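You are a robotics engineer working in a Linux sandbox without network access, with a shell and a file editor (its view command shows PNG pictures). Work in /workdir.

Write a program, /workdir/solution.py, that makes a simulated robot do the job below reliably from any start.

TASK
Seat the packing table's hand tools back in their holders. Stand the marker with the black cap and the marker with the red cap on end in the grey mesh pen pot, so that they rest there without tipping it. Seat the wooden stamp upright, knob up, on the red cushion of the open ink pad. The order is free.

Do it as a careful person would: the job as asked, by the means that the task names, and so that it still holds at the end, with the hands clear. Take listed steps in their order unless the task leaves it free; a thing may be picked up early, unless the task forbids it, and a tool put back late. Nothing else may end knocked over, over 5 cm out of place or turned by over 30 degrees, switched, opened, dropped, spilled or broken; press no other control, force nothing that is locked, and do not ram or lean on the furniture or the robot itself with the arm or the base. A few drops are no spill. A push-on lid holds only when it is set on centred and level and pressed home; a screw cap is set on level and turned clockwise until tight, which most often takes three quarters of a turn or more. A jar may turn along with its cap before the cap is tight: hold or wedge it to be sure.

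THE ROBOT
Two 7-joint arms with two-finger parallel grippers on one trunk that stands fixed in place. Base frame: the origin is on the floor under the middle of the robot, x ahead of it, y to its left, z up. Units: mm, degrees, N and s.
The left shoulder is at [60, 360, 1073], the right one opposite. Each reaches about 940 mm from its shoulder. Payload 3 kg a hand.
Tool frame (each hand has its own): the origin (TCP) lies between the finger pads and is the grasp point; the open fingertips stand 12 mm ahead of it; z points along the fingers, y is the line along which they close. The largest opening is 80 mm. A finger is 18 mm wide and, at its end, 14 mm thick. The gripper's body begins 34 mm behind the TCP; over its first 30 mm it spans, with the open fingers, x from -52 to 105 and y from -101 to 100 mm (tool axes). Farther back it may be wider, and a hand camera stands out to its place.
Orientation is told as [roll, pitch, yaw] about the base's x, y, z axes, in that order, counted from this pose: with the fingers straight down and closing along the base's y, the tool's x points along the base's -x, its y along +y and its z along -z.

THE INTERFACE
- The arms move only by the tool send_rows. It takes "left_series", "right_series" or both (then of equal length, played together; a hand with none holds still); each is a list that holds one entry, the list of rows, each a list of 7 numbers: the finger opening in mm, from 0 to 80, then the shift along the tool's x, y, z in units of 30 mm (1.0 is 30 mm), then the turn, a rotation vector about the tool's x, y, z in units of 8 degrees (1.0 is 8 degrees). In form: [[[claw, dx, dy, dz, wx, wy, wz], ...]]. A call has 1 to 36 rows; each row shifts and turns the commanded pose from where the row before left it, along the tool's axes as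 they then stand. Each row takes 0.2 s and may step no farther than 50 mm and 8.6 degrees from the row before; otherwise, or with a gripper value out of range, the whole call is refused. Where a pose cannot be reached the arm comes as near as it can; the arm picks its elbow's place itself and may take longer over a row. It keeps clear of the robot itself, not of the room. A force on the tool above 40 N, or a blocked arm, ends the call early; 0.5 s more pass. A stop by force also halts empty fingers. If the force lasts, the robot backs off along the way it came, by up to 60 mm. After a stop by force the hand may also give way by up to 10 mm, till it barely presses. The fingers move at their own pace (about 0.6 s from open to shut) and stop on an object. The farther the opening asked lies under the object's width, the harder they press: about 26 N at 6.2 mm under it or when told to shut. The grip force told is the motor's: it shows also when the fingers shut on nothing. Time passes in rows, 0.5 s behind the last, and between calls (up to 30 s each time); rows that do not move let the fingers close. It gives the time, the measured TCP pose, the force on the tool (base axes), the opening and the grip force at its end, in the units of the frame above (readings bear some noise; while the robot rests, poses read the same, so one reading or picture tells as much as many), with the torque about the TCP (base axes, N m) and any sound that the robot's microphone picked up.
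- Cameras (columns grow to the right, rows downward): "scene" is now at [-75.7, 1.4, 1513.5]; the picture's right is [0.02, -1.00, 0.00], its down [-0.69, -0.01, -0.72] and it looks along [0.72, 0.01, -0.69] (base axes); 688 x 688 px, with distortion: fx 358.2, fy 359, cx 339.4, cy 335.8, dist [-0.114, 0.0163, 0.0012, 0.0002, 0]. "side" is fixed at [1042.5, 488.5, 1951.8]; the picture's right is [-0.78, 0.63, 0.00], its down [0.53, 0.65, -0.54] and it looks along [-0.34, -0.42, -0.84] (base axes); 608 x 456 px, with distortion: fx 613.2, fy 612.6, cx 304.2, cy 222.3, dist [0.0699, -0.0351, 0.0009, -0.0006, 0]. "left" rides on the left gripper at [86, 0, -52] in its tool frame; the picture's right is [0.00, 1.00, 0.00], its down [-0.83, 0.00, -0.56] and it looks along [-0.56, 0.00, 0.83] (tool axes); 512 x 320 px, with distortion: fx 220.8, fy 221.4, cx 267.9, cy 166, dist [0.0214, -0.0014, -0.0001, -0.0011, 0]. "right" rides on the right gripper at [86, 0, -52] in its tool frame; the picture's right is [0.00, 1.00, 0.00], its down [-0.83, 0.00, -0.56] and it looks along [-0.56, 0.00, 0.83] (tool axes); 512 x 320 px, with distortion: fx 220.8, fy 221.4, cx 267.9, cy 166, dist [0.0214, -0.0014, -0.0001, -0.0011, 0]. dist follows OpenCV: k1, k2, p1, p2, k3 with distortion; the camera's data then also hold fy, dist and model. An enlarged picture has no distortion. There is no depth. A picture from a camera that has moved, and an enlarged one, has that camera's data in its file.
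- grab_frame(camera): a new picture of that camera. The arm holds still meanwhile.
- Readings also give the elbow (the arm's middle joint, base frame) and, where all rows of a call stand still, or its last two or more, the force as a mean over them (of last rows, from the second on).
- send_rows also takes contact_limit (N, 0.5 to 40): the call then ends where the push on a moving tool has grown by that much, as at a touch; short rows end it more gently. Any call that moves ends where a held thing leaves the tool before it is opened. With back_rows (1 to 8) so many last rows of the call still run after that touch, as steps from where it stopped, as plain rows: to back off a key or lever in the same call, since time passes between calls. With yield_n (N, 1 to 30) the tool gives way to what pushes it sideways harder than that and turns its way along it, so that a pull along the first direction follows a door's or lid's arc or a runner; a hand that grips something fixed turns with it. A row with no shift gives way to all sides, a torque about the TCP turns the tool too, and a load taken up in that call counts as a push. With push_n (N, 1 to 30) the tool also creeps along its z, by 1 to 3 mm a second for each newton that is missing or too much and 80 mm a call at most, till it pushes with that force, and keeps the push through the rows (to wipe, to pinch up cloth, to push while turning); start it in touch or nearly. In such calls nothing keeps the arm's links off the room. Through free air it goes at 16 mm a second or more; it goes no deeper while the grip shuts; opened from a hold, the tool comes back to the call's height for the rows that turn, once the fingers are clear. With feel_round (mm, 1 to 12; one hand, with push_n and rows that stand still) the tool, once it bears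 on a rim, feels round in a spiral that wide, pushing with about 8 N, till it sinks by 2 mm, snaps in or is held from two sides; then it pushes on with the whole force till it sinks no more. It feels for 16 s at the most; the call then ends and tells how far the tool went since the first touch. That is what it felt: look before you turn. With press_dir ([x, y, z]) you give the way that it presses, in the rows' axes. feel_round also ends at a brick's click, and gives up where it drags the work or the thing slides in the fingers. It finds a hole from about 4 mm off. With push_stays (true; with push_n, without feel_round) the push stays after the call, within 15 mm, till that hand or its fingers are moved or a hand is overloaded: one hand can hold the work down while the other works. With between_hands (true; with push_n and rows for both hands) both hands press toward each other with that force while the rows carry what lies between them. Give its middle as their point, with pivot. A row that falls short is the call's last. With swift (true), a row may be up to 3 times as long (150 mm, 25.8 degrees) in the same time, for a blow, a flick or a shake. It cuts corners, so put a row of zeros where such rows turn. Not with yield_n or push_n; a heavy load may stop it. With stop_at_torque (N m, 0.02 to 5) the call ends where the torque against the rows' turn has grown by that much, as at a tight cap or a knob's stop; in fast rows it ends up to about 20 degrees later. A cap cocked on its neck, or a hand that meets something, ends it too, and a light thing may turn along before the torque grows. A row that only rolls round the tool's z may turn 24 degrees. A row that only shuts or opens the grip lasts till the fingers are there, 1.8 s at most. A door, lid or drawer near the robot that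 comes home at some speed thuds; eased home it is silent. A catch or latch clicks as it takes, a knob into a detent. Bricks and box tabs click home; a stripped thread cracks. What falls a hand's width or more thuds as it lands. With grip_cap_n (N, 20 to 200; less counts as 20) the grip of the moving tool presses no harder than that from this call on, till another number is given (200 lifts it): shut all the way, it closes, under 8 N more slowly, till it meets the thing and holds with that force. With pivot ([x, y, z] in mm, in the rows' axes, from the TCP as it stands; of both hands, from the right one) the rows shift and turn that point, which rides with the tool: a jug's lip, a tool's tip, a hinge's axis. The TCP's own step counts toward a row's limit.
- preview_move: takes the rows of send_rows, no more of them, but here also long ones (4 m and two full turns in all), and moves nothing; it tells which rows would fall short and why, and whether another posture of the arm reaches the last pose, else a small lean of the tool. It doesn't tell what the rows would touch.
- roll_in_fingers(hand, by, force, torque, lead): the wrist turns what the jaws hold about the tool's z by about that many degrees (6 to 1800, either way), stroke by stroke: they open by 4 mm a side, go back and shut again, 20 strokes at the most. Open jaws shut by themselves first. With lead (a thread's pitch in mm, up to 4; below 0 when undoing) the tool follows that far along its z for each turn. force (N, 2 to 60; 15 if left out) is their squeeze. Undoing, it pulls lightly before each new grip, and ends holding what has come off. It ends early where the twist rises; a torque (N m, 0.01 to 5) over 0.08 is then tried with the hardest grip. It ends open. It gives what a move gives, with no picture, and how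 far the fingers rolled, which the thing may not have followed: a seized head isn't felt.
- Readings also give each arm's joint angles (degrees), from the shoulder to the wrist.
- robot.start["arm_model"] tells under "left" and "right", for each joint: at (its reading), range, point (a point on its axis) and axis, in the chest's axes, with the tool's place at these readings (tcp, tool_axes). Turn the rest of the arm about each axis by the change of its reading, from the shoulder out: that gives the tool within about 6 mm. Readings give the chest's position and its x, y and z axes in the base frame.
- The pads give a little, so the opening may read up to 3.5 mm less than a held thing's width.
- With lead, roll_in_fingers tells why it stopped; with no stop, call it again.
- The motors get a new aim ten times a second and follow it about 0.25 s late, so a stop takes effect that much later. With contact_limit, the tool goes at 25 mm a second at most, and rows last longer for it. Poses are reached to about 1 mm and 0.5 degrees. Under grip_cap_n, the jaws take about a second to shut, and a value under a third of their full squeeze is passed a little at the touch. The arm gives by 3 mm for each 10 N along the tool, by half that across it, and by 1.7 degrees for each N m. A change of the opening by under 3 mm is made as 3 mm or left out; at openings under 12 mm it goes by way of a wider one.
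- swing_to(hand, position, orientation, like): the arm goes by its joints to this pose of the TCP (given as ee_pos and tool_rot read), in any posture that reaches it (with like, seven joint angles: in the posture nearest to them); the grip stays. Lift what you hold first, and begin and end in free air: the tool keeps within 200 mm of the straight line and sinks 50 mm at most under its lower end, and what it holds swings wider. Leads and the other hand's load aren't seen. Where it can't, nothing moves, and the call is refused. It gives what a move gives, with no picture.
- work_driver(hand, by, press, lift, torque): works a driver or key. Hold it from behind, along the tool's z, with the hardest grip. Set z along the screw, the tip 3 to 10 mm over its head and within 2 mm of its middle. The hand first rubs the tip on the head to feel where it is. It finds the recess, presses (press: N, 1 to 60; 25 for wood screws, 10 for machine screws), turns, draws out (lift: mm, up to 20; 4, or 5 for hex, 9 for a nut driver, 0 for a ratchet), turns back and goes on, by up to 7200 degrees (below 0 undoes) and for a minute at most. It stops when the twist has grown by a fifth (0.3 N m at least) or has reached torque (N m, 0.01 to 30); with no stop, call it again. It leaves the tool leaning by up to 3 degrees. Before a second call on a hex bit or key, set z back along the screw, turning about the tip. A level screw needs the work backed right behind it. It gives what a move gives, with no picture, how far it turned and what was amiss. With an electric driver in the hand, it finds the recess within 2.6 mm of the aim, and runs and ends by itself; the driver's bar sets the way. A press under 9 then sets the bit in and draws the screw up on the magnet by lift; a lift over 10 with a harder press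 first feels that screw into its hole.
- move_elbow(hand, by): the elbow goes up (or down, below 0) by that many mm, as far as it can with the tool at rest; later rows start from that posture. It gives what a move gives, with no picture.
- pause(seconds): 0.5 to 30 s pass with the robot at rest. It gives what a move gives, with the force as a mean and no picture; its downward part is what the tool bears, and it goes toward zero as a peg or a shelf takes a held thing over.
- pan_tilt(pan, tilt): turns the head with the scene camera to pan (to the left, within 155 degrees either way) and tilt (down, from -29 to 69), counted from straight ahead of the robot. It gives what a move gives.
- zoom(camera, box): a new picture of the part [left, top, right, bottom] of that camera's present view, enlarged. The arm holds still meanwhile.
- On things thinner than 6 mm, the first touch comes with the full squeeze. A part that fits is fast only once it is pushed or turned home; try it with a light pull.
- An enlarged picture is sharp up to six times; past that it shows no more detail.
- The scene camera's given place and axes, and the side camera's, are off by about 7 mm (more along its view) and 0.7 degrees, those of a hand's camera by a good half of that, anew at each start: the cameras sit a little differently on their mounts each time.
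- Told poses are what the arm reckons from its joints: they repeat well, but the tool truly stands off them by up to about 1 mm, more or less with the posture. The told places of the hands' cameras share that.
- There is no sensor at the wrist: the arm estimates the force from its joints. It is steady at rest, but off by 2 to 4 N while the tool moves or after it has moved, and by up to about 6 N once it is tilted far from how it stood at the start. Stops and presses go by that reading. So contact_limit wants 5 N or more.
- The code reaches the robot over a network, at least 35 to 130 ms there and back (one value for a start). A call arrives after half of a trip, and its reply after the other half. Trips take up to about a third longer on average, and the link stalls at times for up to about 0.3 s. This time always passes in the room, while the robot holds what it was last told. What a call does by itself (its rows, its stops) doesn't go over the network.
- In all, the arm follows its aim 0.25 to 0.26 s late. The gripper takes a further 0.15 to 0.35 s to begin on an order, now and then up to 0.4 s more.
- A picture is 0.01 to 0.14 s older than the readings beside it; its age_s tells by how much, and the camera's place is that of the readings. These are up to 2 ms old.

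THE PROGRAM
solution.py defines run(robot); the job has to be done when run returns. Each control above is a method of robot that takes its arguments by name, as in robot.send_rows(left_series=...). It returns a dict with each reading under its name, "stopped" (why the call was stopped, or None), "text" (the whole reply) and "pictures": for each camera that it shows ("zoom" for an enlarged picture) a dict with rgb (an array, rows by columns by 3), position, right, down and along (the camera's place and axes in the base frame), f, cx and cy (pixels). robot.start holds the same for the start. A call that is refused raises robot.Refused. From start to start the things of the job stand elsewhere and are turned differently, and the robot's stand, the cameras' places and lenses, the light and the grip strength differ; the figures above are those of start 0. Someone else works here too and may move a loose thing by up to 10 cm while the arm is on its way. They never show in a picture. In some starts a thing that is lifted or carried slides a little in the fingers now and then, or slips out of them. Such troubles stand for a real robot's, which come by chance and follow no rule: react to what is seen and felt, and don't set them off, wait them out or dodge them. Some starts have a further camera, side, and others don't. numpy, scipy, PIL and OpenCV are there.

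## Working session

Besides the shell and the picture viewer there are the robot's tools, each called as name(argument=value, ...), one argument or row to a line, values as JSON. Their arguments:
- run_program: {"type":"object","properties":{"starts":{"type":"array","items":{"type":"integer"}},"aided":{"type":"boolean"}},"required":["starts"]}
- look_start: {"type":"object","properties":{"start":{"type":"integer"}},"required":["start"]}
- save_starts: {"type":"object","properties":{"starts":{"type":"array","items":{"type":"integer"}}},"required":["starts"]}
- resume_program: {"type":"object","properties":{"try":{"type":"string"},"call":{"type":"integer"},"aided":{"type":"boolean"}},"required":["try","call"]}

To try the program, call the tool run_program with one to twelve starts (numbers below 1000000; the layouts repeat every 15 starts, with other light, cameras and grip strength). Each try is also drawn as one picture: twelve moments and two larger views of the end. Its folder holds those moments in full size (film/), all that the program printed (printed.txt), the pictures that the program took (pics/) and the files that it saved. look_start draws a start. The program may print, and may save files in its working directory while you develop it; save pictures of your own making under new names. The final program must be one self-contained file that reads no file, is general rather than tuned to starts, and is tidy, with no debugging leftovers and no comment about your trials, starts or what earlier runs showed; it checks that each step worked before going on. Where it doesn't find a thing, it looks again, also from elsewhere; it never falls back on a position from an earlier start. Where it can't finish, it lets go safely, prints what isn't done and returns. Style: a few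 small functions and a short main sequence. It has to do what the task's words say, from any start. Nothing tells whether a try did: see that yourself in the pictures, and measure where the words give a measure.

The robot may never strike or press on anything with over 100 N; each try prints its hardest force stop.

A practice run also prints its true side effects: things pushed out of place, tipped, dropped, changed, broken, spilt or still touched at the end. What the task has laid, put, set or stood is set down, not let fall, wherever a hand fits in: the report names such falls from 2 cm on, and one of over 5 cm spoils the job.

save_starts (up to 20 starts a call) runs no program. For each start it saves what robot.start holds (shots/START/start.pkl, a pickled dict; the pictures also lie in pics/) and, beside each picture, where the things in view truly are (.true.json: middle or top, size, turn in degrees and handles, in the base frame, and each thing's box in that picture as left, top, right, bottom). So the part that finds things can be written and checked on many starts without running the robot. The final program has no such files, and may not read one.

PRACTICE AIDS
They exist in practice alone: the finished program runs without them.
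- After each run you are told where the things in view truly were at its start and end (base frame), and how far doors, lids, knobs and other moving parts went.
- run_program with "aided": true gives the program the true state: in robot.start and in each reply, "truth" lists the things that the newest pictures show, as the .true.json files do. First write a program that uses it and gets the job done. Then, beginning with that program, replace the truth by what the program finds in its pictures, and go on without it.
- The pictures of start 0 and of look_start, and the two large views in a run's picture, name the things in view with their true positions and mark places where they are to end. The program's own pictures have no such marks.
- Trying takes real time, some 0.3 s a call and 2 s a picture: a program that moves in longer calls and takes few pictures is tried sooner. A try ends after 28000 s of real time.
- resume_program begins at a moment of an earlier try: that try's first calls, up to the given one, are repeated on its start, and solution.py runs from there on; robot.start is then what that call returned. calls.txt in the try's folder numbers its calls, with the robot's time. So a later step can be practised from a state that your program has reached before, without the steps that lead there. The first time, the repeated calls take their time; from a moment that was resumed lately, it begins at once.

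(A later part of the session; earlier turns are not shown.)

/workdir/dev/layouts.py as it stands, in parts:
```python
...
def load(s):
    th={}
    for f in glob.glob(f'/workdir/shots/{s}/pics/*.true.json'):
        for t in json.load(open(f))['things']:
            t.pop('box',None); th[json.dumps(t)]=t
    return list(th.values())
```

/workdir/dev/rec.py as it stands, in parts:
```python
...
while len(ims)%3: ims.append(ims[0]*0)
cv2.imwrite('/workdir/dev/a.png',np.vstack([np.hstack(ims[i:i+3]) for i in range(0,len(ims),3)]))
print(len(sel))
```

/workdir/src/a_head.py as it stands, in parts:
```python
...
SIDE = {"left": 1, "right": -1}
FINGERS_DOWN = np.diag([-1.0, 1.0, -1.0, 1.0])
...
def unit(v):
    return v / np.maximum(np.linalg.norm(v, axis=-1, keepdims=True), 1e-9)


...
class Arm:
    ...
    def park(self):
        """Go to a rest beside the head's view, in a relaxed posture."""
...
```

```bash
cd /workdir && for s in 1 2 3 4 5 6 7 8; do echo "== $s"; grep -E "MOVED|TROUBLE|STEP|NO SEAT|RESULT|LIES|look (held|pick)" runs/007_start$s/printed.txt | grep -v "cup\|mug" | grep -vE "look (held|pick) [a-z ]+\[[ -]*0\.[0-9]? +-?0\.[0-9]? +-?0\.[0-9]? *\]" | cut -c1-190 | head -30; done
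```

```text
== 1
STEP stamp right False 3.1 [ 838. -307.  824.    0.  -30.    0.] [740.   0. 824.   3. -30.   5.]
STEP stamp left True 1.0 [740.  -1. 824.   8. -13.  30.] [694. 279. 838.   9. -12.  39.]
look held stamp [-1.7 -0.2  0.3] [0. 0. 0.]
STEP red marker left True 3.5 [ 674. -129.  776.  -20.  -40. -207.] [863.  58. 881. -23. -39. -30.]
   MOVED ('marker pen', False, 1) [ 718. -151.  769.] -> [ 765. -208.  769.] 155.0 0 tcp [ 675. -128.  811.] t 92.8
look pick red marker [ 47. -57.   0.] [ 0. -0.  2.]
TROUBLE the red marker has been moved time_s: 92.8 None [ 675. -128.  811.  -20.  -40. -207.]
STEP red marker left True 4.5 [ 721. -187.  776.  -19.  -41. -205.] [863.  58. 881. -23. -39. -30.]
look held red marker [ 0.  -1.3  0.1] [ 0.3  0.  -0.1]
look held red marker [1.1 0.4 0.4] [ 0.2 -0.2  0. ]
RESULT todo ['black marker']
== 2
STEP stamp right False 2.7 [ 649. -441.  824.    0.   -0.  135.] [ 690. -120.  824.    0.   -0.  192.]
look held stamp [-0.1  1.3  1.5] [0. 0. 0.]
STEP stamp left True 0.9 [ 690. -118.  824.   -8.  -13.  -30.] [688. 280. 838.  -7. -13. -26.]
   MOVED ('inspection stamp', False, 0) [ 690. -118.  841.] -> [ 658. -208.  778.] -67.0 94 tcp [688. -22. 868.] t 66.8
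TROUBLE the left arm stopped: stopped in row 3 (left hand): the held thing left the tool; the commanded pose is now the measured one time_s: 66.8 None [688. -22. 868.  -6. -11. -29.]
STAMP LIES {'name': 'inspection stamp', 'centre': [657.0, -208.0, 776.0], 'size': [58.0, 32.0, 77.0], 'yaw': -66.0, 'tilt': 91, 'foot_top_z': [759.0, 792.0]}
STEP black marker right True 7.6 [618. 115. 775. -16. -12. 126.] [781.  51. 880.  58. -17.  77.]
   MOVED ('marker pen', False, 0) [647.  75. 769.] -> [694.   8. 769.] -54.0 0 tcp [618. 114. 810.] t 84.1
look pick black marker [ 47. -67.   0.] [0. 0. 0.]
TROUBLE the black marker has been moved time_s: 84.1 None [618. 114. 810. -16. -12. 126.]
STAMP LIES {'name': 'inspection stamp', 'centre': [657.0, -208.0, 776.0], 'size': [58.0, 32.0, 77.0], 'yaw': -66.0, 'tilt': 91, 'foot_top_z': [759.0, 792.0]}
STEP black marker right True 4.0 [665.  48. 776. -36. -26. 126.] [796.  47. 881.  39. -23.  60.]
STAMP LIES {'name': 'inspection stamp', 'centre': [657.0, -208.0, 776.0], 'size': [58.0, 32.0, 77.0], 'yaw': -66.0, 'tilt': 91, 'foot_top_z': [759.0, 792.0]}
STEP red marker right True 4.0 [ 666. -234.  776.  -25.  -37.  146.] [760.  53. 880.  -0. -45.  -0.]
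TROUBLE the hand met something on its way down to the red marker time_s: 141.4 None [ 666. -234.  807.  -25.  -37.  146.]
STAMP LIES {'name': 'inspection stamp', 'centre': [657.0, -208.0, 776.0], 'size': [58.0, 32.0, 77.0], 'yaw': -66.0, 'tilt': 91, 'foot_top_z': [759.0, 792.0]}
STEP red marker right True 4.0 [ 666. -234.  776.  -25.  -37.  146.] [760.  53. 880.  -0. -45.  -0.]
TROUBLE the hand met something on its way down to the red marker time_s: 161.8 None [ 668. -233.  807.  -25.  -37.  146.]
STAMP LIES {'name': 'inspection stamp', 'centre': [657.0, -208.0, 776.0], 'size': [58.0, 32.0, 77.0], 'yaw': -66.0, 'tilt': 91, 'foot_top_z': [759.0, 792.0]}
STEP red marker right True 4.0 [ 666. -234.  776.  -25.  -37.  146.] [760.  53. 880.  -0. -45.  -0.]
TROUBLE the hand met something on its way down to the red marker time_s: 182.0 None [ 667. -233.  807.  -25.  -37.  146.]
STAMP LIES {'name': 'inspection stamp', 'centre': [657.0, -208.0, 776.0], 'size': [58.0, 32.0, 77.0], 'yaw': -66.0, 'tilt': 91, 'foot_top_z': [759.0, 792.0]}
STEP red marker right True 4.0 [ 666. -234.  776.  -25.  -37.  146.] [760.  53. 880.  -0. -45.  -0.]
TROUBLE the hand met something on its way down to the red marker time_s: 202.3 None [ 666. -234.  807.  -25.  -38.  146.]
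STAMP LIES {'name': 'inspection stamp', 'centre': [657.0, -208.0, 776.0], 'size': [58.0, 32.0, 77.0], 'yaw': -66.0, 'tilt': 91, 'foot_top_z': [759.0, 792.0]}
STEP red marker right True 4.0 [ 666. -234.  776.  -25.  -37.  146.] [760.  53. 880.  -0. -45.  -0.]
TROUBLE the hand met something on its way down to the red marker time_s: 223.3 None [ 666. -234.  807.  -25.  -38.  146.]
STAMP LIES {'name': 'inspection stamp', 'centre': [656.0, -208.0, 776.0], 'size': [58.0, 32.0, 77.0], 'yaw': -66.0, 'tilt': 91, 'foot_top_z': [759.0, 792.0]}
STEP red marker right True 4.0 [ 666. -234.  776.  -25.  -37.  146.] [760.  53. 880.  -0. -45.  -0.]
TROUBLE the hand met something on its way down to the red marker time_s: 243.0 None [ 667. -234.  807.  -25.  -37.  146.]
== 3
STEP stamp right True 3.8 [ 802. -442.  824.   11.  -41.   15.] [675. 225. 838.  -6. -42.  -8.]
look held stamp [ 0.7 -1.9 -1.1] [0. 0. 0.]
STEP black marker left False 9.9 [701.  93. 775.  -6.  19.  18.] [ 607.   90.  775.   -4.  -20. -192.]
   MOVED ('gold label sticker', False, 1) [895. 405. 760.] -> [935. 365. 760.] -90.0 0 tcp [700.  93. 886.] t 55.7
   MOVED ('gold label sticker', False, 2) [935. 365. 760.] -> [895. 405. 760.] -90.0 0 tcp [700.  93. 886.] t 55.7
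   MOVED ('marker pen', False, 0) [654.  78. 769.] -> [753.  69. 769.] 17.0 0 tcp [702.  94. 809.] t 59.5
look pick black marker [99. -9.  0.] [ 0.  0. -1.]
TROUBLE the black marker has been moved time_s: 59.5 None [702.  94. 809.  -6.  19.  18.]
STEP black marker left False 10.2 [800.  83. 773.   0.  -0.  17.] [ 608. -134.  773.    0.   -0. -163.]
look held black marker [-0.5 -1.   0.8] [ 0.  -0.1  0. ]
look held black marker [-1.1  0.3 -0. ] [-0.6  1.8  1. ]
look held black marker [ 0.7 -0.5 -1.1] [-0.5  1.6 -0.7]
STEP black marker left True 4.1 [ 609. -133.  776.   10.  -33. -163.] [ 685.  -11.  880.  -53.   14. -105.]
look held black marker [-0.1  0.4 -4.2] [-0.8  2.6  0. ]
look held black marker [-1.  -2.  -0.3] [-0.4  0.6  0.3]
look held black marker [ 0.1 -0.4 -1.6] [ 0.1 -0.   0. ]
STEP red marker right True 4.5 [ 608. -342.  776.   45.   -6.  -98.] [644. -16. 880. -12. -43. -15.]
look held red marker [-1.2  0.3 -0.2] [-0.1  0.  -1. ]
look held red marker [0.8 1.2 1. ] [-0.3  0.1  0.2]
RESULT todo []
== 4
STEP stamp left True 3.1 [ 573. -353.  824.  -21.  -21.  -45.] [707. 267. 838. -28. -11. -69.]
look held stamp [ 0.6  1.  -0.1] [0. 0. 0.]
STEP black marker left True 4.0 [ 571.   59.  776.   38.  -13. -109.] [ 755. -175.  881.  -35.  -35.  -45.]
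   MOVED ('gold label sticker', False, 1) [845. 405. 760.] -> [885. 365. 760.] -90.0 0 tcp [571.  59. 811.] t 57.5
   MOVED ('gold label sticker', False, 2) [885. 365. 760.] -> [845. 405. 760.] -90.0 0 tcp [571.  59. 811.] t 57.5
look held black marker [ 0.3  0.6 -1.2] [ 0.8  0.7 -0. ]
look held black marker [-1.2  0.1  1.5] [-0.1 -0.1  0. ]
STEP red marker right True 4.0 [ 553. -158.  776.    2.  -45.  182.] [ 733. -207.  880.   32.  -32.   45.]
TROUBLE the fingers missed the red marker time_s: 99.2 None [ 553. -157.  843.    1.  -45.  182.]
STEP red marker right True 4.0 [ 553. -158.  776.    2.  -45.  182.] [ 733. -207.  880.   32.  -32.   45.]
TROUBLE the fingers missed the red marker time_s: 121.0 None [ 554. -157.  844.    1.  -45.  182.]
STEP red marker right True 4.0 [ 553. -158.  776.    2.  -45.  182.] [ 733. -207.  880.   32.  -32.   45.]
TROUBLE the fingers missed the red marker time_s: 143.6 None [ 553. -157.  844.    1.  -45.  182.]
STEP red marker right True 4.0 [ 553. -158.  776.    2.  -45.  182.] [ 733. -207.  880.   32.  -32.   45.]
TROUBLE the fingers missed the red marker time_s: 166.4 None [ 553. -157.  845.    1.  -44.  182.]
STEP red marker right True 4.0 [ 553. -158.  776.    2.  -45.  182.] [ 733. -207.  880.   32.  -32.   45.]
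TROUBLE the fingers missed the red marker time_s: 189.2 None [ 553. -157.  843.    1.  -45.  182.]
STEP red marker right True 4.0 [ 553. -158.  776.    2.  -45.  182.] [ 733. -207.  880.   32.  -32.   45.]
TROUBLE the fingers missed the red marker time_s: 211.9 None [ 553. -157.  843.    1.  -45.  182.]
STEP red marker right True 4.0 [ 553. -158.  776.    2.  -45.  182.] [ 733. -207.  880.   32.  -32.   45.]
look held red marker [-0.8  1.   1.3] [ 0.6 -0.4 -0.1]
RESULT todo []
== 5
STEP stamp right True 1.1 [ 595. -446.  824.   29.   -8.   75.] [619. 246. 838.  16. -25.  33.]
STEP black marker left False 4.7 [726. 147. 773.   0.  -0.  -9.] [675. -40. 773.   0.  -0.  -9.]
   MOVED ('gold label sticker', False, 1) [845. 405. 760.] -> [885. 365. 760.] -90.0 0 tcp [726. 148. 882.] t 59.5
   MOVED ('gold label sticker', False, 2) [885. 365. 760.] -> [845. 405. 760.] -90.0 0 tcp [726. 148. 882.] t 59.5
   MOVED ('gold label sticker', False, 3) [885. 405. 760.] -> [925. 365. 760.] -90.0 0 tcp [726. 146. 809.] t 63.2
look held black marker [ 1.1  1.5 -0.2] [ 0.6  4.  -0. ]
   MOVED ('marker pen', False, 0) [675. -40. 773.] -> [676. -39. 769.] 171.0 0 tcp [674. -42. 777.] t 73.3
STEP black marker right True 3.2 [628. -31. 776.  -7. -44. 171.] [ 686. -294.  880.   32.   32.  135.]
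RESULT todo ['red marker']
== 6
STEP stamp right True 1.1 [ 765. -525.  824.    0.  -30.    0.] [654. 219. 838.  15. -26.  31.]
look held stamp [-0.2 -0.3 -1.4] [0. 0. 0.]
look held stamp [-0.   0.3  1.6] [0. 0. 0.]
   MOVED ('inspection stamp', False, 0) [654. 219. 819.] -> [654. 220. 812.] -128.0 0 tcp [654. 219. 844.] t 36.9
STEP black marker right False 6.8 [707.  -7. 773.   0.  -0.  41.] [607.  31. 773.   0.  -0.  11.]
TROUBLE the hand met something on its way down to the black marker time_s: 58.0 None [705.  -5. 869.   0.  -0.  41.]
STEP black marker right False 6.8 [707.  -7. 773.   0.  -0.  41.] [607.  31. 773.   0.  -0.  11.]
look held black marker [ 0.2 -1.1 -0.4] [ 0.5 -2.5  0.1]
STEP black marker right True 3.6 [607.  29. 776.   9. -44. 191.] [ 793. -240.  880.   32.  -32.   45.]
look held black marker [ 1.4 -0.3 -0.3] [-0. -0.  0.]
STEP red marker right True 4.4 [ 645. -102.  776.   18.  -41.  203.] [ 762. -245.  881.   12.  -43.   15.]
TROUBLE the hand met something on its way down to the red marker time_s: 153.2 None [ 644. -102.  865.   17.  -41.  203.]
STEP red marker right True 4.4 [ 645. -102.  776.   18.  -41.  203.] [ 762. -245.  881.   12.  -43.   15.]
TROUBLE the fingers missed the red marker time_s: 177.4 None [ 645. -102.  812.   17.  -41.  203.]
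STEP red marker right True 4.4 [ 645. -102.  776.   18.  -41.  203.] [ 762. -245.  881.   12.  -43.   15.]
TROUBLE the fingers missed the red marker time_s: 201.1 None [ 646. -102.  811.   17.  -41.  203.]
STEP red marker right True 4.4 [ 645. -102.  776.   18.  -41.  203.] [ 762. -245.  881.   12.  -43.   15.]
TROUBLE the fingers missed the red marker time_s: 225.4 None [ 645. -103.  812.   17.  -41.  203.]
STEP red marker right True 4.4 [ 645. -102.  776.   18.  -41.  203.] [ 762. -245.  881.   12.  -43.   15.]
TROUBLE the fingers missed the red marker time_s: 249.8 None [ 645. -103.  812.   18.  -41.  203.]
STEP red marker right True 4.4 [ 645. -102.  776.   18.  -41.  203.] [ 762. -245.  881.   12.  -43.   15.]
TROUBLE the fingers missed the red marker time_s: 274.9 None [ 645. -102.  810.   17.  -41.  203.]
STEP red marker right True 4.4 [ 645. -102.  776.   18.  -41.  203.] [ 762. -245.  881.   12.  -43.   15.]
TROUBLE the fingers missed the red marker time_s: 299.5 None [ 645. -102.  810.   17.  -41.  203.]
STEP red marker right True 4.4 [ 645. -102.  776.   18.  -41.  203.] [ 762. -245.  881.   12.  -43.   15.]
TROUBLE the fingers missed the red marker time_s: 324.1 None [ 645. -102.  812.   17.  -41.  203.]
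RESULT todo ['red marker']
== 7
STEP stamp right True 2.9 [ 648. -384.  824.   30.  -30.   45.] [661. 279. 838.  34. -25.  54.]
look held stamp [-0.5  1.2 -0.4] [0. 0. 0.]
STEP black marker right True 3.8 [718.  19. 776.  20. -40. 206.] [ 805. -151.  881.   32.  -32.   45.]
STEP red marker right True 5.0 [ 608. -208.  776.   22.  -39.  210.] [ 771. -148.  880.   12.  -43.   15.]
TROUBLE the fingers missed the red marker time_s: 95.9 None [ 610. -209.  830.   23.  -37.  211.]
STEP red marker right True 5.0 [ 608. -208.  776.   22.  -39.  210.] [ 771. -148.  880.   12.  -43.   15.]
TROUBLE the fingers missed the red marker time_s: 119.2 None [ 611. -209.  830.   23.  -37.  210.]
STEP red marker right True 5.0 [ 608. -208.  776.   22.  -39.  210.] [ 771. -148.  880.   12.  -43.   15.]
TROUBLE the fingers missed the red marker time_s: 143.4 None [ 610. -209.  830.   23.  -38.  210.]
STEP red marker right True 5.0 [ 608. -208.  776.   22.  -39.  210.] [ 771. -148.  880.   12.  -43.   15.]
TROUBLE the fingers missed the red marker time_s: 166.7 None [ 611. -209.  830.   23.  -37.  210.]
STEP red marker right True 5.0 [ 608. -208.  776.   22.  -39.  210.] [ 771. -148.  880.   12.  -43.   15.]
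TROUBLE the fingers missed the red marker time_s: 190.9 None [ 611. -210.  826.   23.  -38.  210.]
STEP red marker right True 5.0 [ 608. -208.  776.   22.  -39.  210.] [ 771. -148.  880.   12.  -43.   15.]
TROUBLE the fingers missed the red marker time_s: 215.0 None [ 610. -209.  830.   22.  -38.  210.]
STEP red marker right True 5.0 [ 608. -208.  776.   22.  -39.  210.] [ 771. -148.  880.   12.  -43.   15.]
TROUBLE the fingers missed the red marker time_s: 239.2 None [ 610. -209.  830.   23.  -38.  210.]
STEP red marker right True 5.0 [ 608. -208.  776.   22.  -39.  210.] [ 771. -148.  880.   12.  -43.   15.]
TROUBLE the fingers missed the red marker time_s: 262.4 None [ 610. -209.  831.   23.  -38.  210.]
STEP red marker right True 5.0 [ 608. -208.  776.   22.  -39.  210.] [ 771. -148.  880.   12.  -43.   15.]
TROUBLE the fingers missed the red marker time_s: 285.6 None [ 611. -210.  832.   23.  -37.  210.]
STEP red marker right True 5.0 [ 608. -208.  776.   22.  -39.  210.] [ 771. -148.  880.   12.  -43.   15.]
TROUBLE the fingers missed the red marker time_s: 308.7 None [ 611. -209.  831.   23.  -38.  210.]
RESULT todo ['red marker']
== 8
STEP stamp right False 3.9 [ 808. -443.  824.    0.  -30.    0.] [690.  80. 824.  -6. -29. -11.]
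look held stamp [-0.1  0.6  1.7] [0. 0. 0.]
look held stamp [-0.1 -0.7 -1. ] [0. 0. 0.]
STEP stamp left True 1.0 [689.  80. 824. -13.  -8. -60.] [ 736.  255.  838.  -12.    9. -125.]
   MOVED ('gold label sticker', False, 1) [935. 365. 760.] -> [895. 405. 760.] -90.0 0 tcp [741. 263. 869.] t 69.5
   MOVED ('gold label sticker', False, 2) [895. 405. 760.] -> [935. 365. 760.] -90.0 0 tcp [741. 263. 869.] t 69.5
look held stamp [-0.5 -0.2 -1. ] [0. 0. 0.]
STEP black marker left False 5.5 [611.  96. 773.   0.  -0. -82.] [632.  89. 773.   0.  -0. -22.]
   MOVED ('gold label sticker', False, 1) [895. 405. 760.] -> [935. 365. 760.] -90.0 0 tcp [632.  89. 803.] t 104.7
   MOVED ('gold label sticker', False, 2) [935. 365. 760.] -> [895. 405. 760.] -90.0 0 tcp [632.  89. 803.] t 104.7
look held black marker [-1.   0.1 -0.3] [0.7 1.8 0.5]
STEP black marker right True 3.3 [609.  99. 776. -16. -42. 159.] [787. -38. 880.  43. -12.  75.]
   MOVED ('gold label sticker', False, 1) [935. 365. 760.] -> [895. 405. 760.] -90.0 0 tcp [609.  98. 886.] t 126.1
   MOVED ('gold label sticker', False, 2) [895. 405. 760.] -> [935. 365. 760.] -90.0 0 tcp [609.  98. 886.] t 126.1
look held black marker [-0.7  0.9 -1.7] [ 0.   0.4 -0.2]
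look held black marker [ 0.2 -1.2  0.3] [ 0.3 -0.3  0. ]
STEP red marker right True 3.9 [ 595. -150.  776.  -16.  -42.  159.] [750. -33. 880.  12. -43.  15.]
look held red marker [-0.6 -1.1 -0. ] [0.7 1.8 1. ]
RESULT todo []
```

View /workdir/start0/pics/000_scene.png

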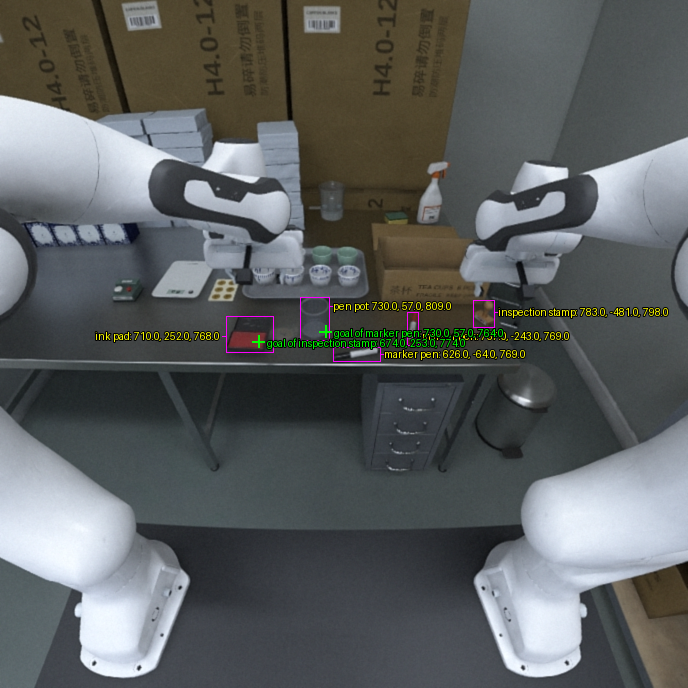

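```bash
cd /workdir && cat > dev/pics.py <<'EOF'
import cv2,numpy as np,pickle,sys,glob
def recs(pat):
    for f in sorted(glob.glob(f'/workdir/runs/{pat}/record.pkl')):
        for i,r in enumerate(pickle.load(open(f,'rb'))):
            r['run']=f.split('/')[-2]; r['i']=i
            yield r
def rgb(r): return cv2.imdecode(r['picture']['rgb'],1)
def sheet(ims,cols=3,w=512,h=320,out='/workdir/dev/a.png'):
    o=[]
    for im,label in ims:
        s=min(w/im.shape[1],h/im.shape[0]); im=cv2.resize(np.ascontiguousarray(im[...,::-1]),None,fx=s,fy=s,interpolation=cv2.INTER_AREA if s<1 else cv2.INTER_LINEAR)
        c=np.zeros((h,w,3),np.uint8); c[:im.shape[0],:im.shape[1]]=im[:h,:w]
        cv2.putText(c,label,(5,15),0,.45,(0,255,255),1); o.append(c)
    while len(o)%cols: o.append(o[0]*0)
    cv2.imwrite(out,np.vstack([np.hstack(o[i:i+cols]) for i in range(0,len(o),cols)]))
if __name__=='__main__':
    sel=[r for r in recs('00[67]*') if r['label']=='head' and r['i']==0]
    print(len(sel),[ (rgb(r).shape, round(r['picture']['f'])) for r in sel])
    sheet([(rgb(r)[180:520],r['run']) for r in sel],2,688,340)
EOF
python3 dev/pics.py; ls runs/007_start2; python3 - <<'EOF'
import sys; sys.path.insert(0,'/workdir/dev')
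from pics import *
import collections
print(collections.Counter((r['label'],r['name']) for r in recs('00[67]*')))
EOF
```

```text
9 [((688, 688, 3), 623), ((688, 688, 3), 623), ((688, 688, 3), 624), ((688, 688, 3), 624), ((688, 688, 3), 623), ((688, 688, 3), 623), ((688, 688, 3), 624), ((688, 688, 3), 623), ((688, 688, 3), 623)]
calls.txt
film
film.png
pics
printed.txt
record.pkl
solution.py
Counter({('park', None): 144, ('pick', 'red marker'): 77, ('head', None): 72, ('headzoom', 'pot'): 71, ('parkzoom', 'pot'): 71, ('headzoom', 'stamp'): 71, ('parkzoom', 'stamp'): 61, ('held', 'black marker'): 36, ('held', 'stamp'): 32, ('pick', 'black marker'): 29, ('pick', 'stamp'): 24, ('fingers', None): 18, ('held', 'red marker'): 17, ('holder', 'pot'): 13, ('holder2', 'pot'): 13, ('down', 'black marker'): 12, ('down', 'stamp'): 10, ('headzoom', 'red marker'): 9, ('parkzoom', 'red marker'): 9, ('headzoom', 'black marker'): 9, ('parkzoom', 'black marker'): 9, ('headzoom', 'pad'): 9, ('parkzoom', 'pad'): 9, ('holder', 'pad'): 7, ('holder2', 'pad'): 7, ('down', 'red marker'): 5})
```

View /workdir/dev/a.png

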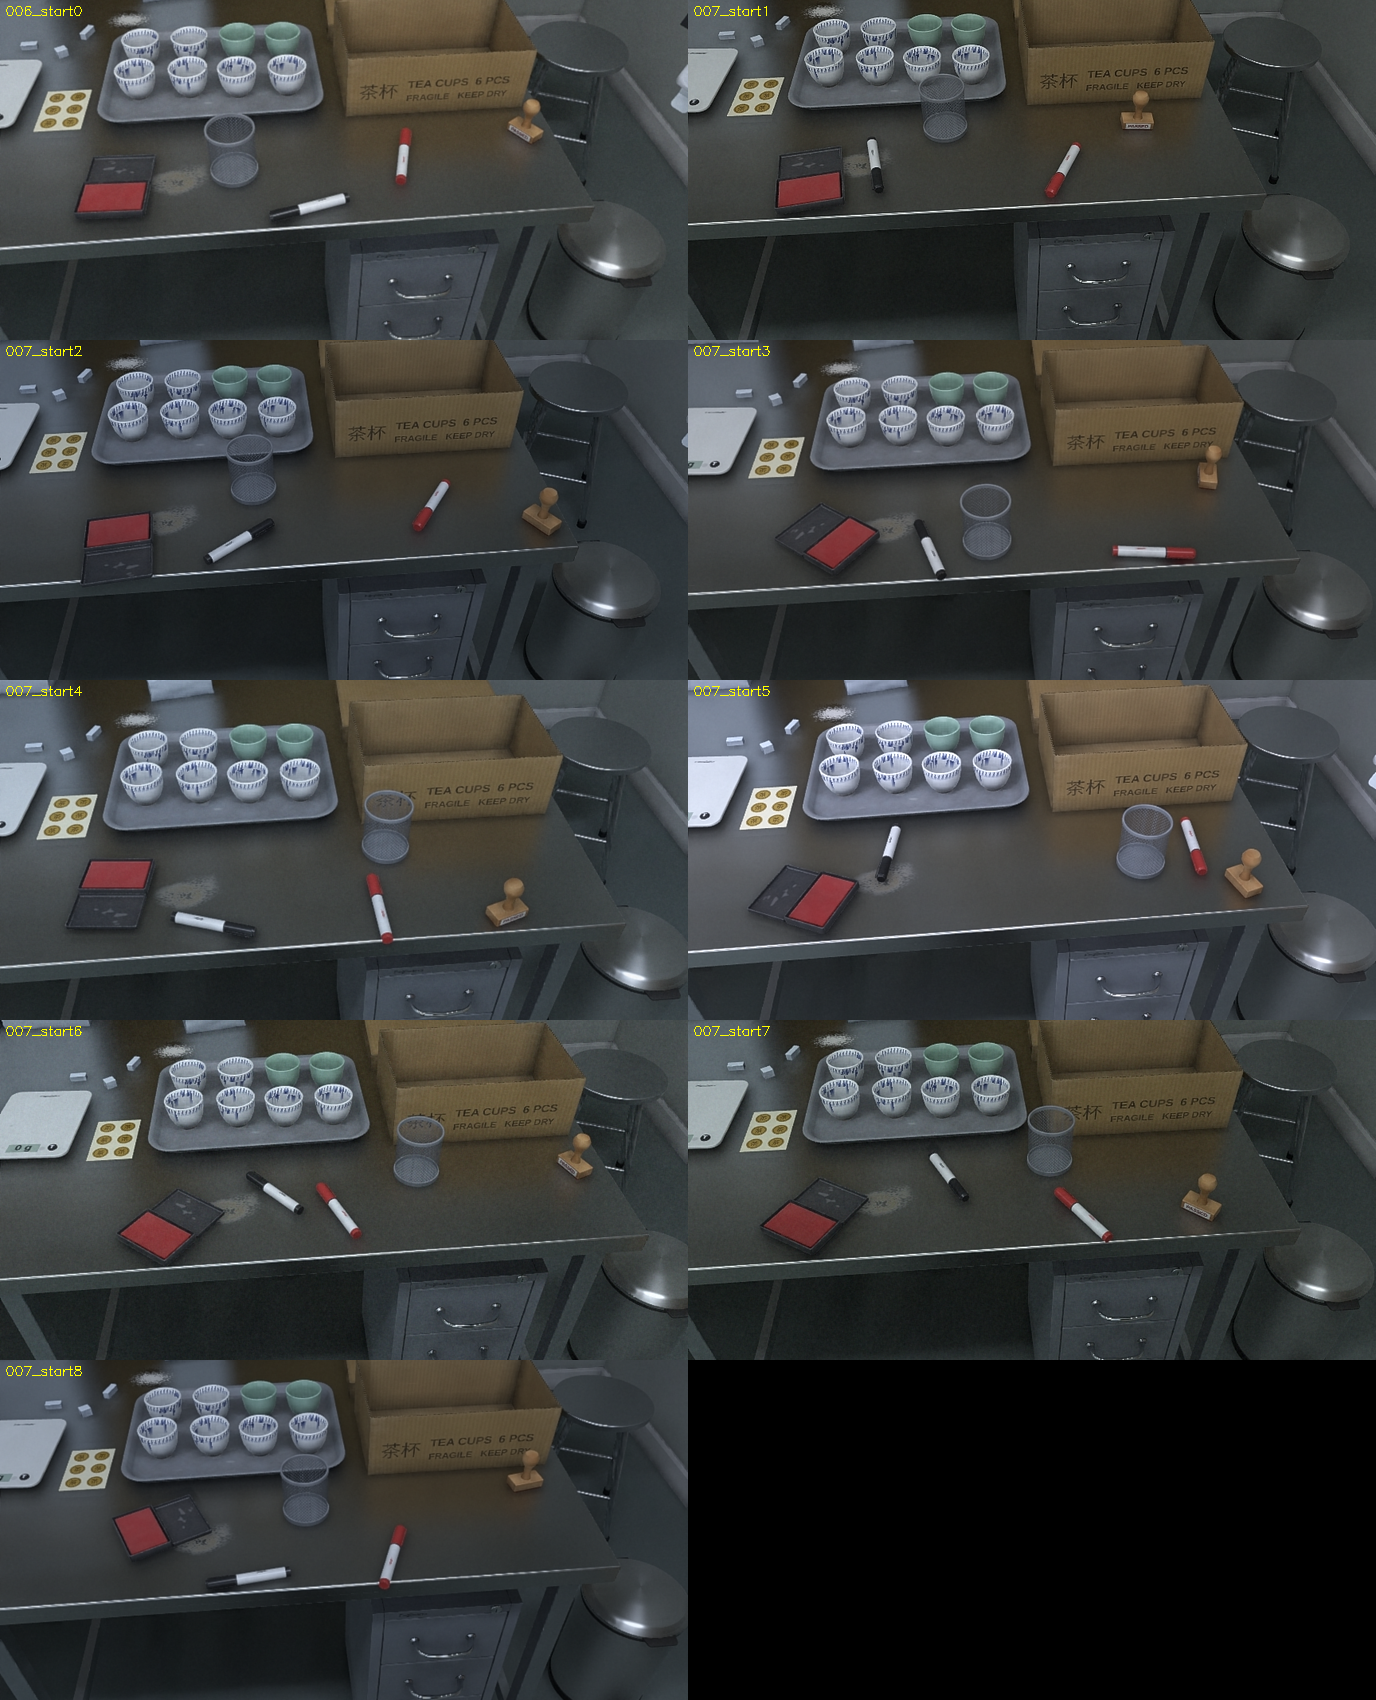

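```bash
cd /workdir && python3 - <<'EOF'
import sys; sys.path.insert(0,'/workdir/dev')
from pics import *
sel=[r for r in recs('007_start3') if r['label'] in ('pick','held','holder','holder2','down')]
print(len(sel))
sheet([(rgb(r),f"{r['i']} {r['label']} {r['name']}") for r in sel[:28]],4,400,250)
EOF
```

```text
32
```

View /workdir/dev/a.png

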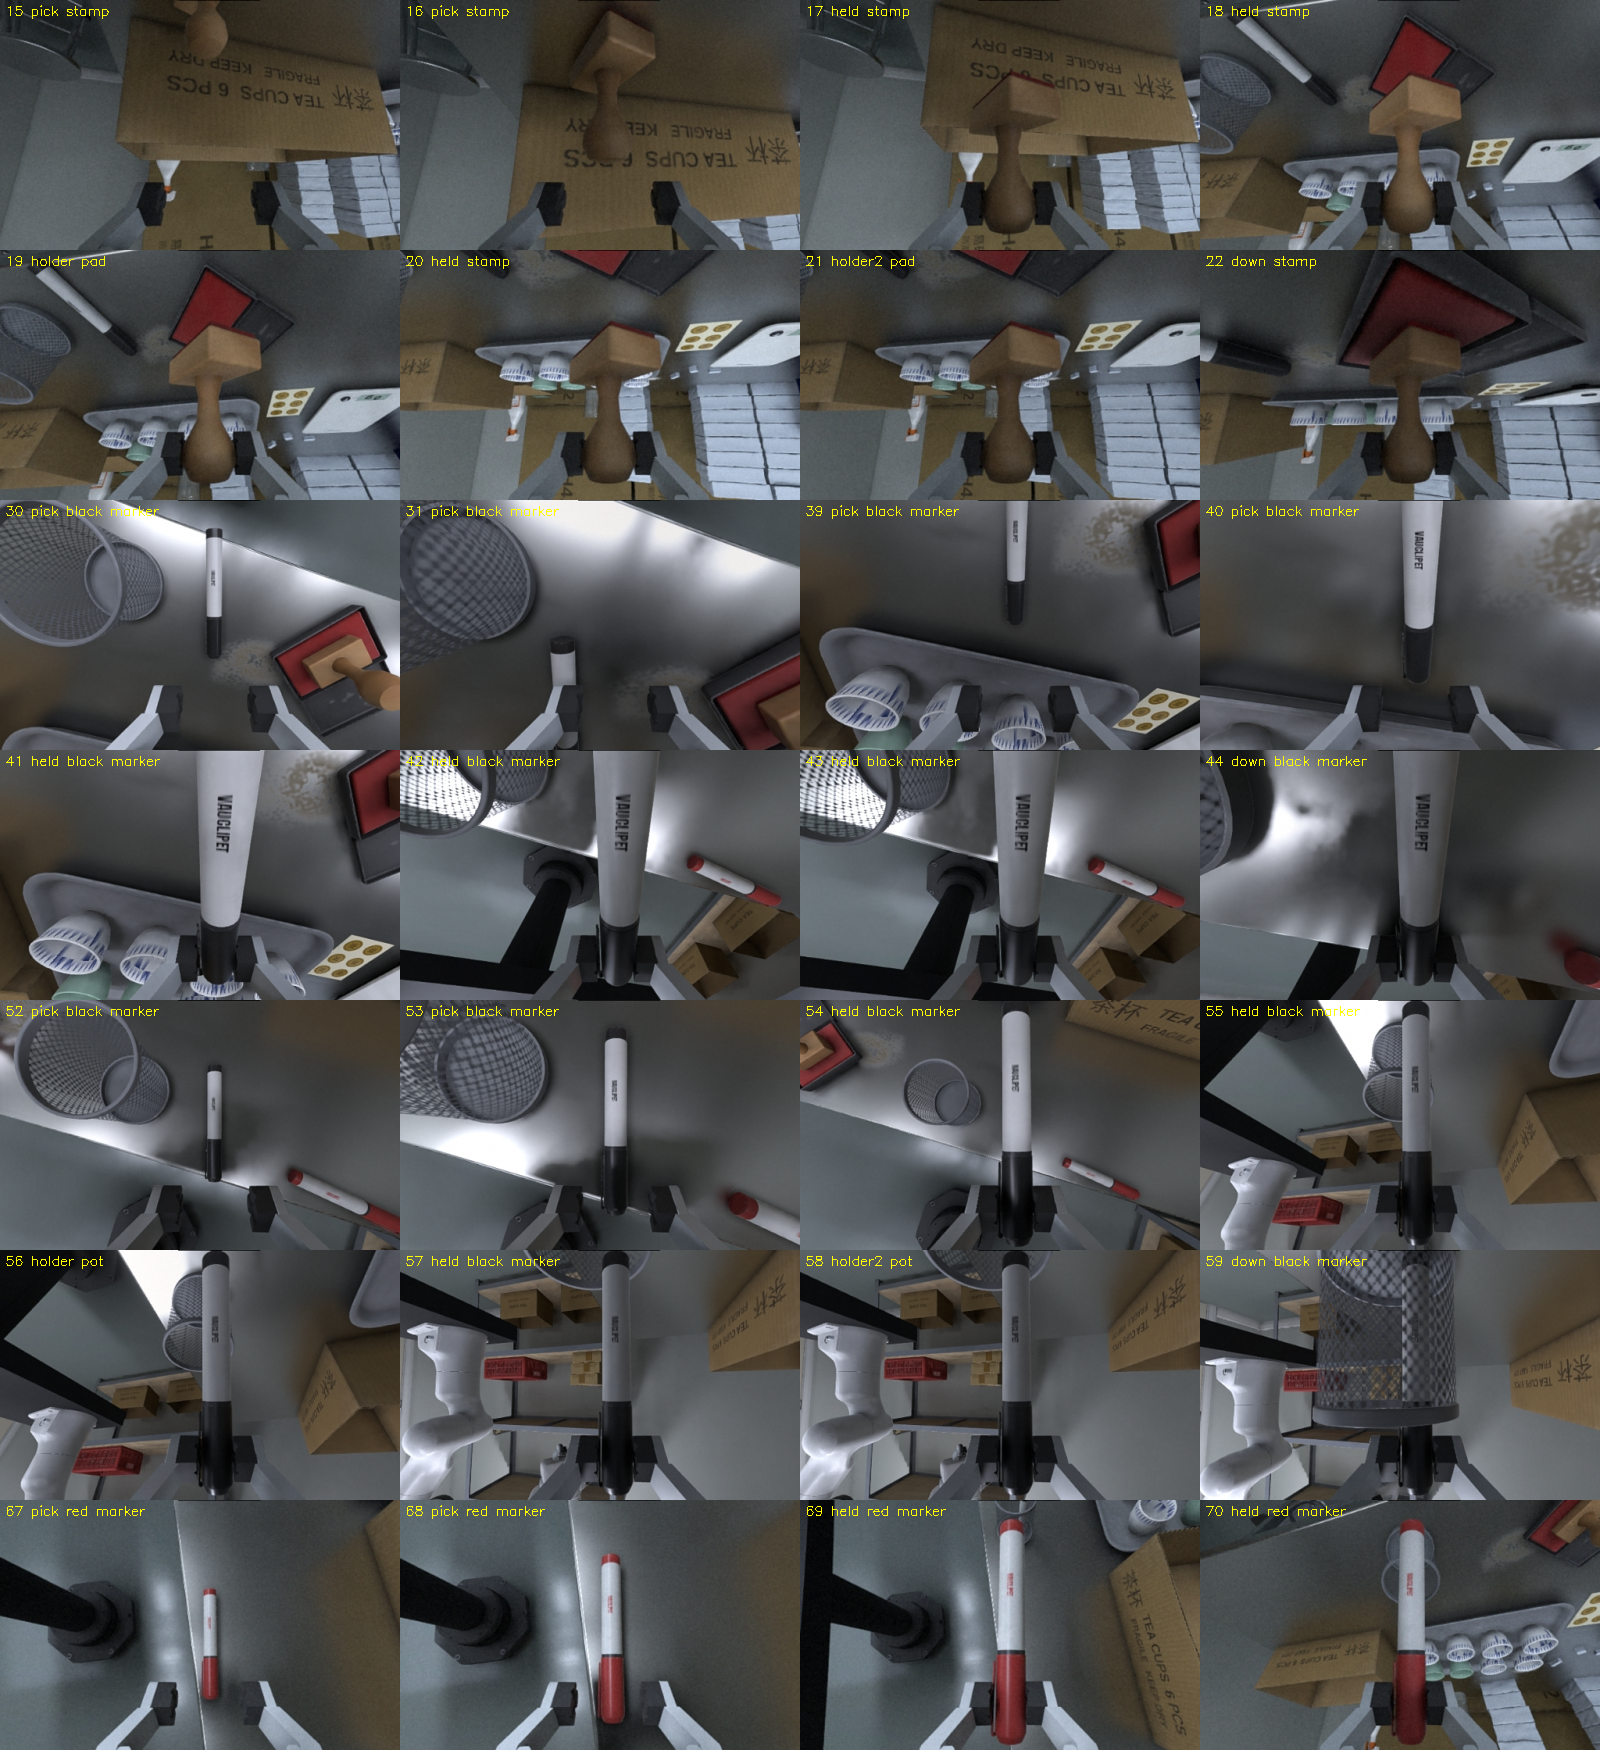

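```bash
cd /workdir && ls runs/007_start5/film runs/007_start5/pics | head -40; python3 - <<'EOF'
import cv2,json
for n in ('side','scene'):
    print(open(f'/workdir/start0/pics/000_{n}.json').read()[:600])
a=cv2.imread('/workdir/start0/pics/000_side.png'); print(a.shape)
cv2.imwrite('/workdir/dev/b.png',cv2.resize(a,None,fx=2.2,fy=2.2,interpolation=cv2.INTER_CUBIC))
EOF
```

```text
runs/007_start5/film:
00_0s.png
01_8s.png
02_20s.png
03_34s.png
04_41s.png
05_63s.png
06_69s.png
07_81s.png
08_90s.png
09_103s.png
10_118s.png
11_121s.png

runs/007_start5/pics:
000_left.json
000_left.png
000_right.json
000_right.png
000_scene.json
000_scene.png
000_side.json
000_side.png
007_scene.json
007_scene.png
008_zoom.json
008_zoom.png
010_left.json
010_left.png
011_zoom.json
011_zoom.png
013_right.json
013_right.png
014_zoom.json
014_zoom.png
015_zoom.json
015_zoom.png
016_zoom.json
016_zoom.png
017_zoom.json
{"position": [1042.5, 488.5, 1951.8], "right": [-0.7767, 0.6298, 0.0], "down": [0.5301, 0.6537, -0.54], "along": [-0.3401, -0.4194, -0.8416], "f": 613.2, "cx": 304.2, "cy": 222.3, "fy": 612.6, "dist": [0.0699, -0.0351, 0.0009, -0.0006, 0], "model": "radial", "age_s": 0.027}
{"position": [-75.7, 1.4, 1513.5], "right": [0.0155, -0.9999, 0.0], "down": [-0.689, -0.0107, -0.7247], "along": [0.7246, 0.0113, -0.6891], "f": 358.2, "cx": 339.4, "cy": 335.8, "fy": 359.0, "dist": [-0.114, 0.0163, 0.0012, 0.0002, 0], "model": "radial", "age_s": 0.044}
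(456, 608, 3)
```

View /workdir/dev/b.png

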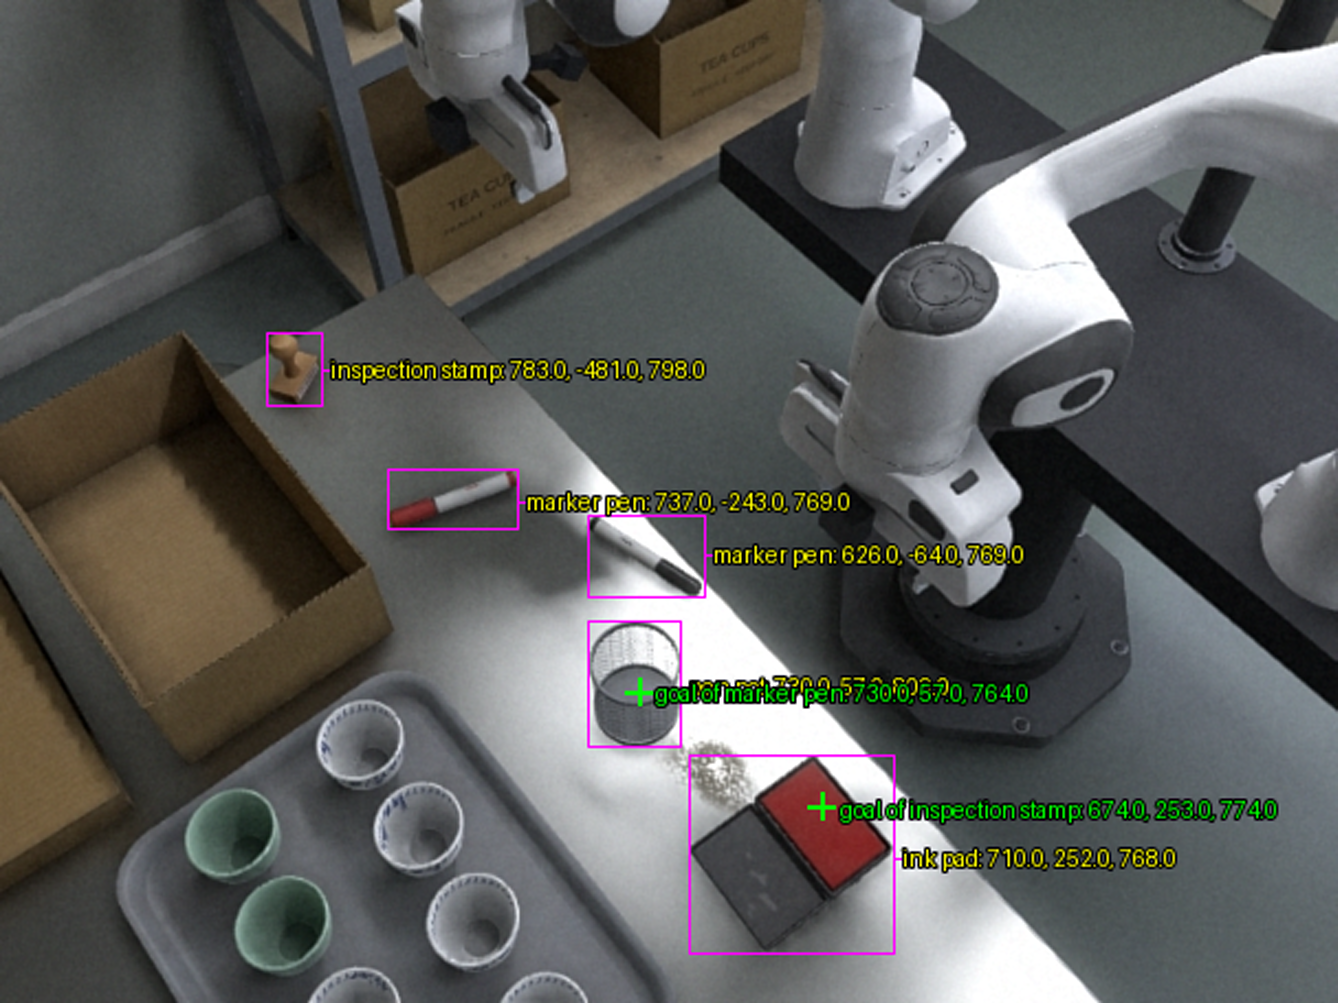

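View /workdir/runs/007_start5/film.png

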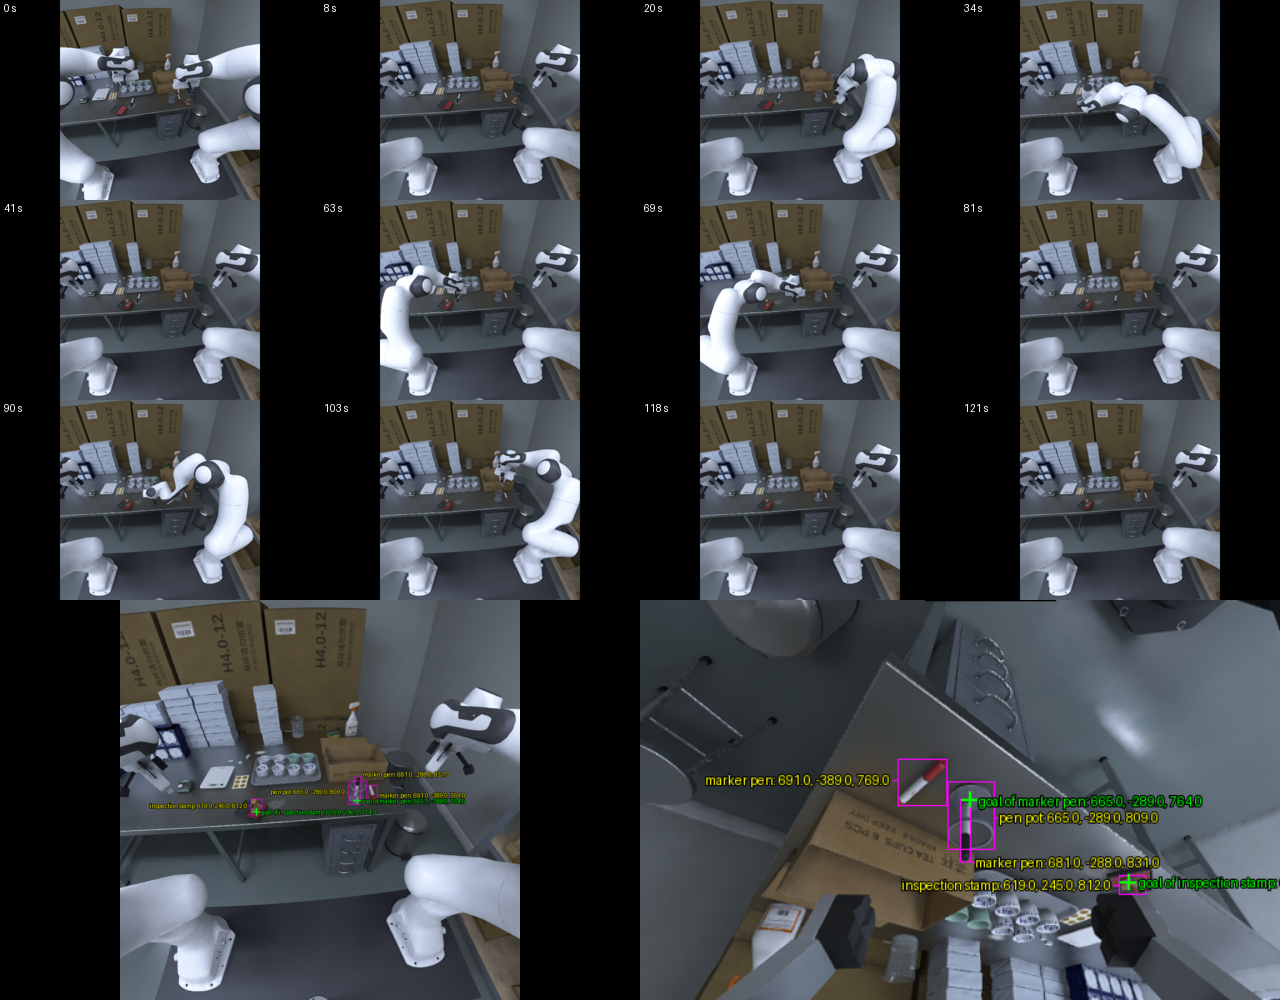

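```bash
cd /workdir && cp solution.py dev/aided_007.py && cat src/a_head.py > solution.py && cat >> solution.py <<'EOF'
import pickle
def LOG(*a): print(*a)
def WATCH(a): pass
def run(robot):
    arms = {h: Arm(robot, h) for h in SIDE}
    for a in arms.values(): a.park()
    robot.pan_tilt(pan=0, tilt=35)
    cam = robot.grab_frame(camera="scene")["pictures"]["scene"]
    p = np.array([600., 60, 1100]); v = unit(p + [0, -60, 0] - cam["position"])
    out = []
    z = unit(np.array([0, 1., 0]) - v * v[1])
    for x in (np.cross(v, z), v, -v, -np.cross(v, z)):
        T = np.eye(4); T[:3, 0], T[:3, 1], T[:3, 2], T[:3, 3] = x, np.cross(z, x), z, p
        rpy = Rotation.from_matrix((T @ FINGERS_DOWN)[:3, :3]).as_euler("xyz", degrees=True)
        try:
            arms["right"].state = robot.swing_to(hand="right", position=list(p), orientation=list(rpy))
        except robot.Refused as e:
            print("refused", e); continue
        pic = robot.zoom(camera="scene", box=[260, 230, 480, 450])["pictures"]["zoom"]
        out.append((arms["right"].pose, pic)); print(np.round(arms["right"].pose - T, 2).max())
    pickle.dump(out, open("hand.pkl", "wb"))
EOF
```

```text
(no output)
```

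run_program(
  starts=[0],
  aided=true,
)

```text
start 0: the program ran to its end; ended at 26 s after 12 calls; force stops 0; side effects: none; picture: runs/008_start0/film.png
truly, at the start (base frame, mm): marker pen middle [626.0, -64.0, 769.0], turned 105.0 degrees; pen pot top [730.0, 57.0, 764.0], turned -12.0 degrees; marker pen middle [737.0, -243.0, 769.0], turned -15.0 degrees; inspection stamp middle [783.0, -481.0, 798.0], turned -147.0 degrees; ink pad top [674.0, 253.0, 774.0], turned -92.0 degrees; pen pot middle [730.0, 57.0, 809.0], turned -12.0 degrees; ink pad middle [710.0, 252.0, 768.0], turned -92.0 degrees
truly, at the end (base frame, mm): marker pen middle [626.0, -64.0, 769.0], turned 105.0 degrees; marker pen middle [737.0, -243.0, 769.0], turned -15.0 degrees; inspection stamp middle [783.0, -481.0, 798.0], turned -147.0 degrees; ink pad top [674.0, 253.0, 774.0], turned -92.0 degrees; pen pot middle [730.0, 57.0, 809.0], turned -12.0 degrees; ink pad middle [710.0, 252.0, 768.0], turned -92.0 degrees
park left [-12.8, -35.1, -7.2, 145.0, 7.1, 63.8, -61.6] None
park right [-12.9, -35.2, -6.9, 145.2, 6.9, 63.6, -61.5] None
0.5
0.5
0.2
0.4
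```

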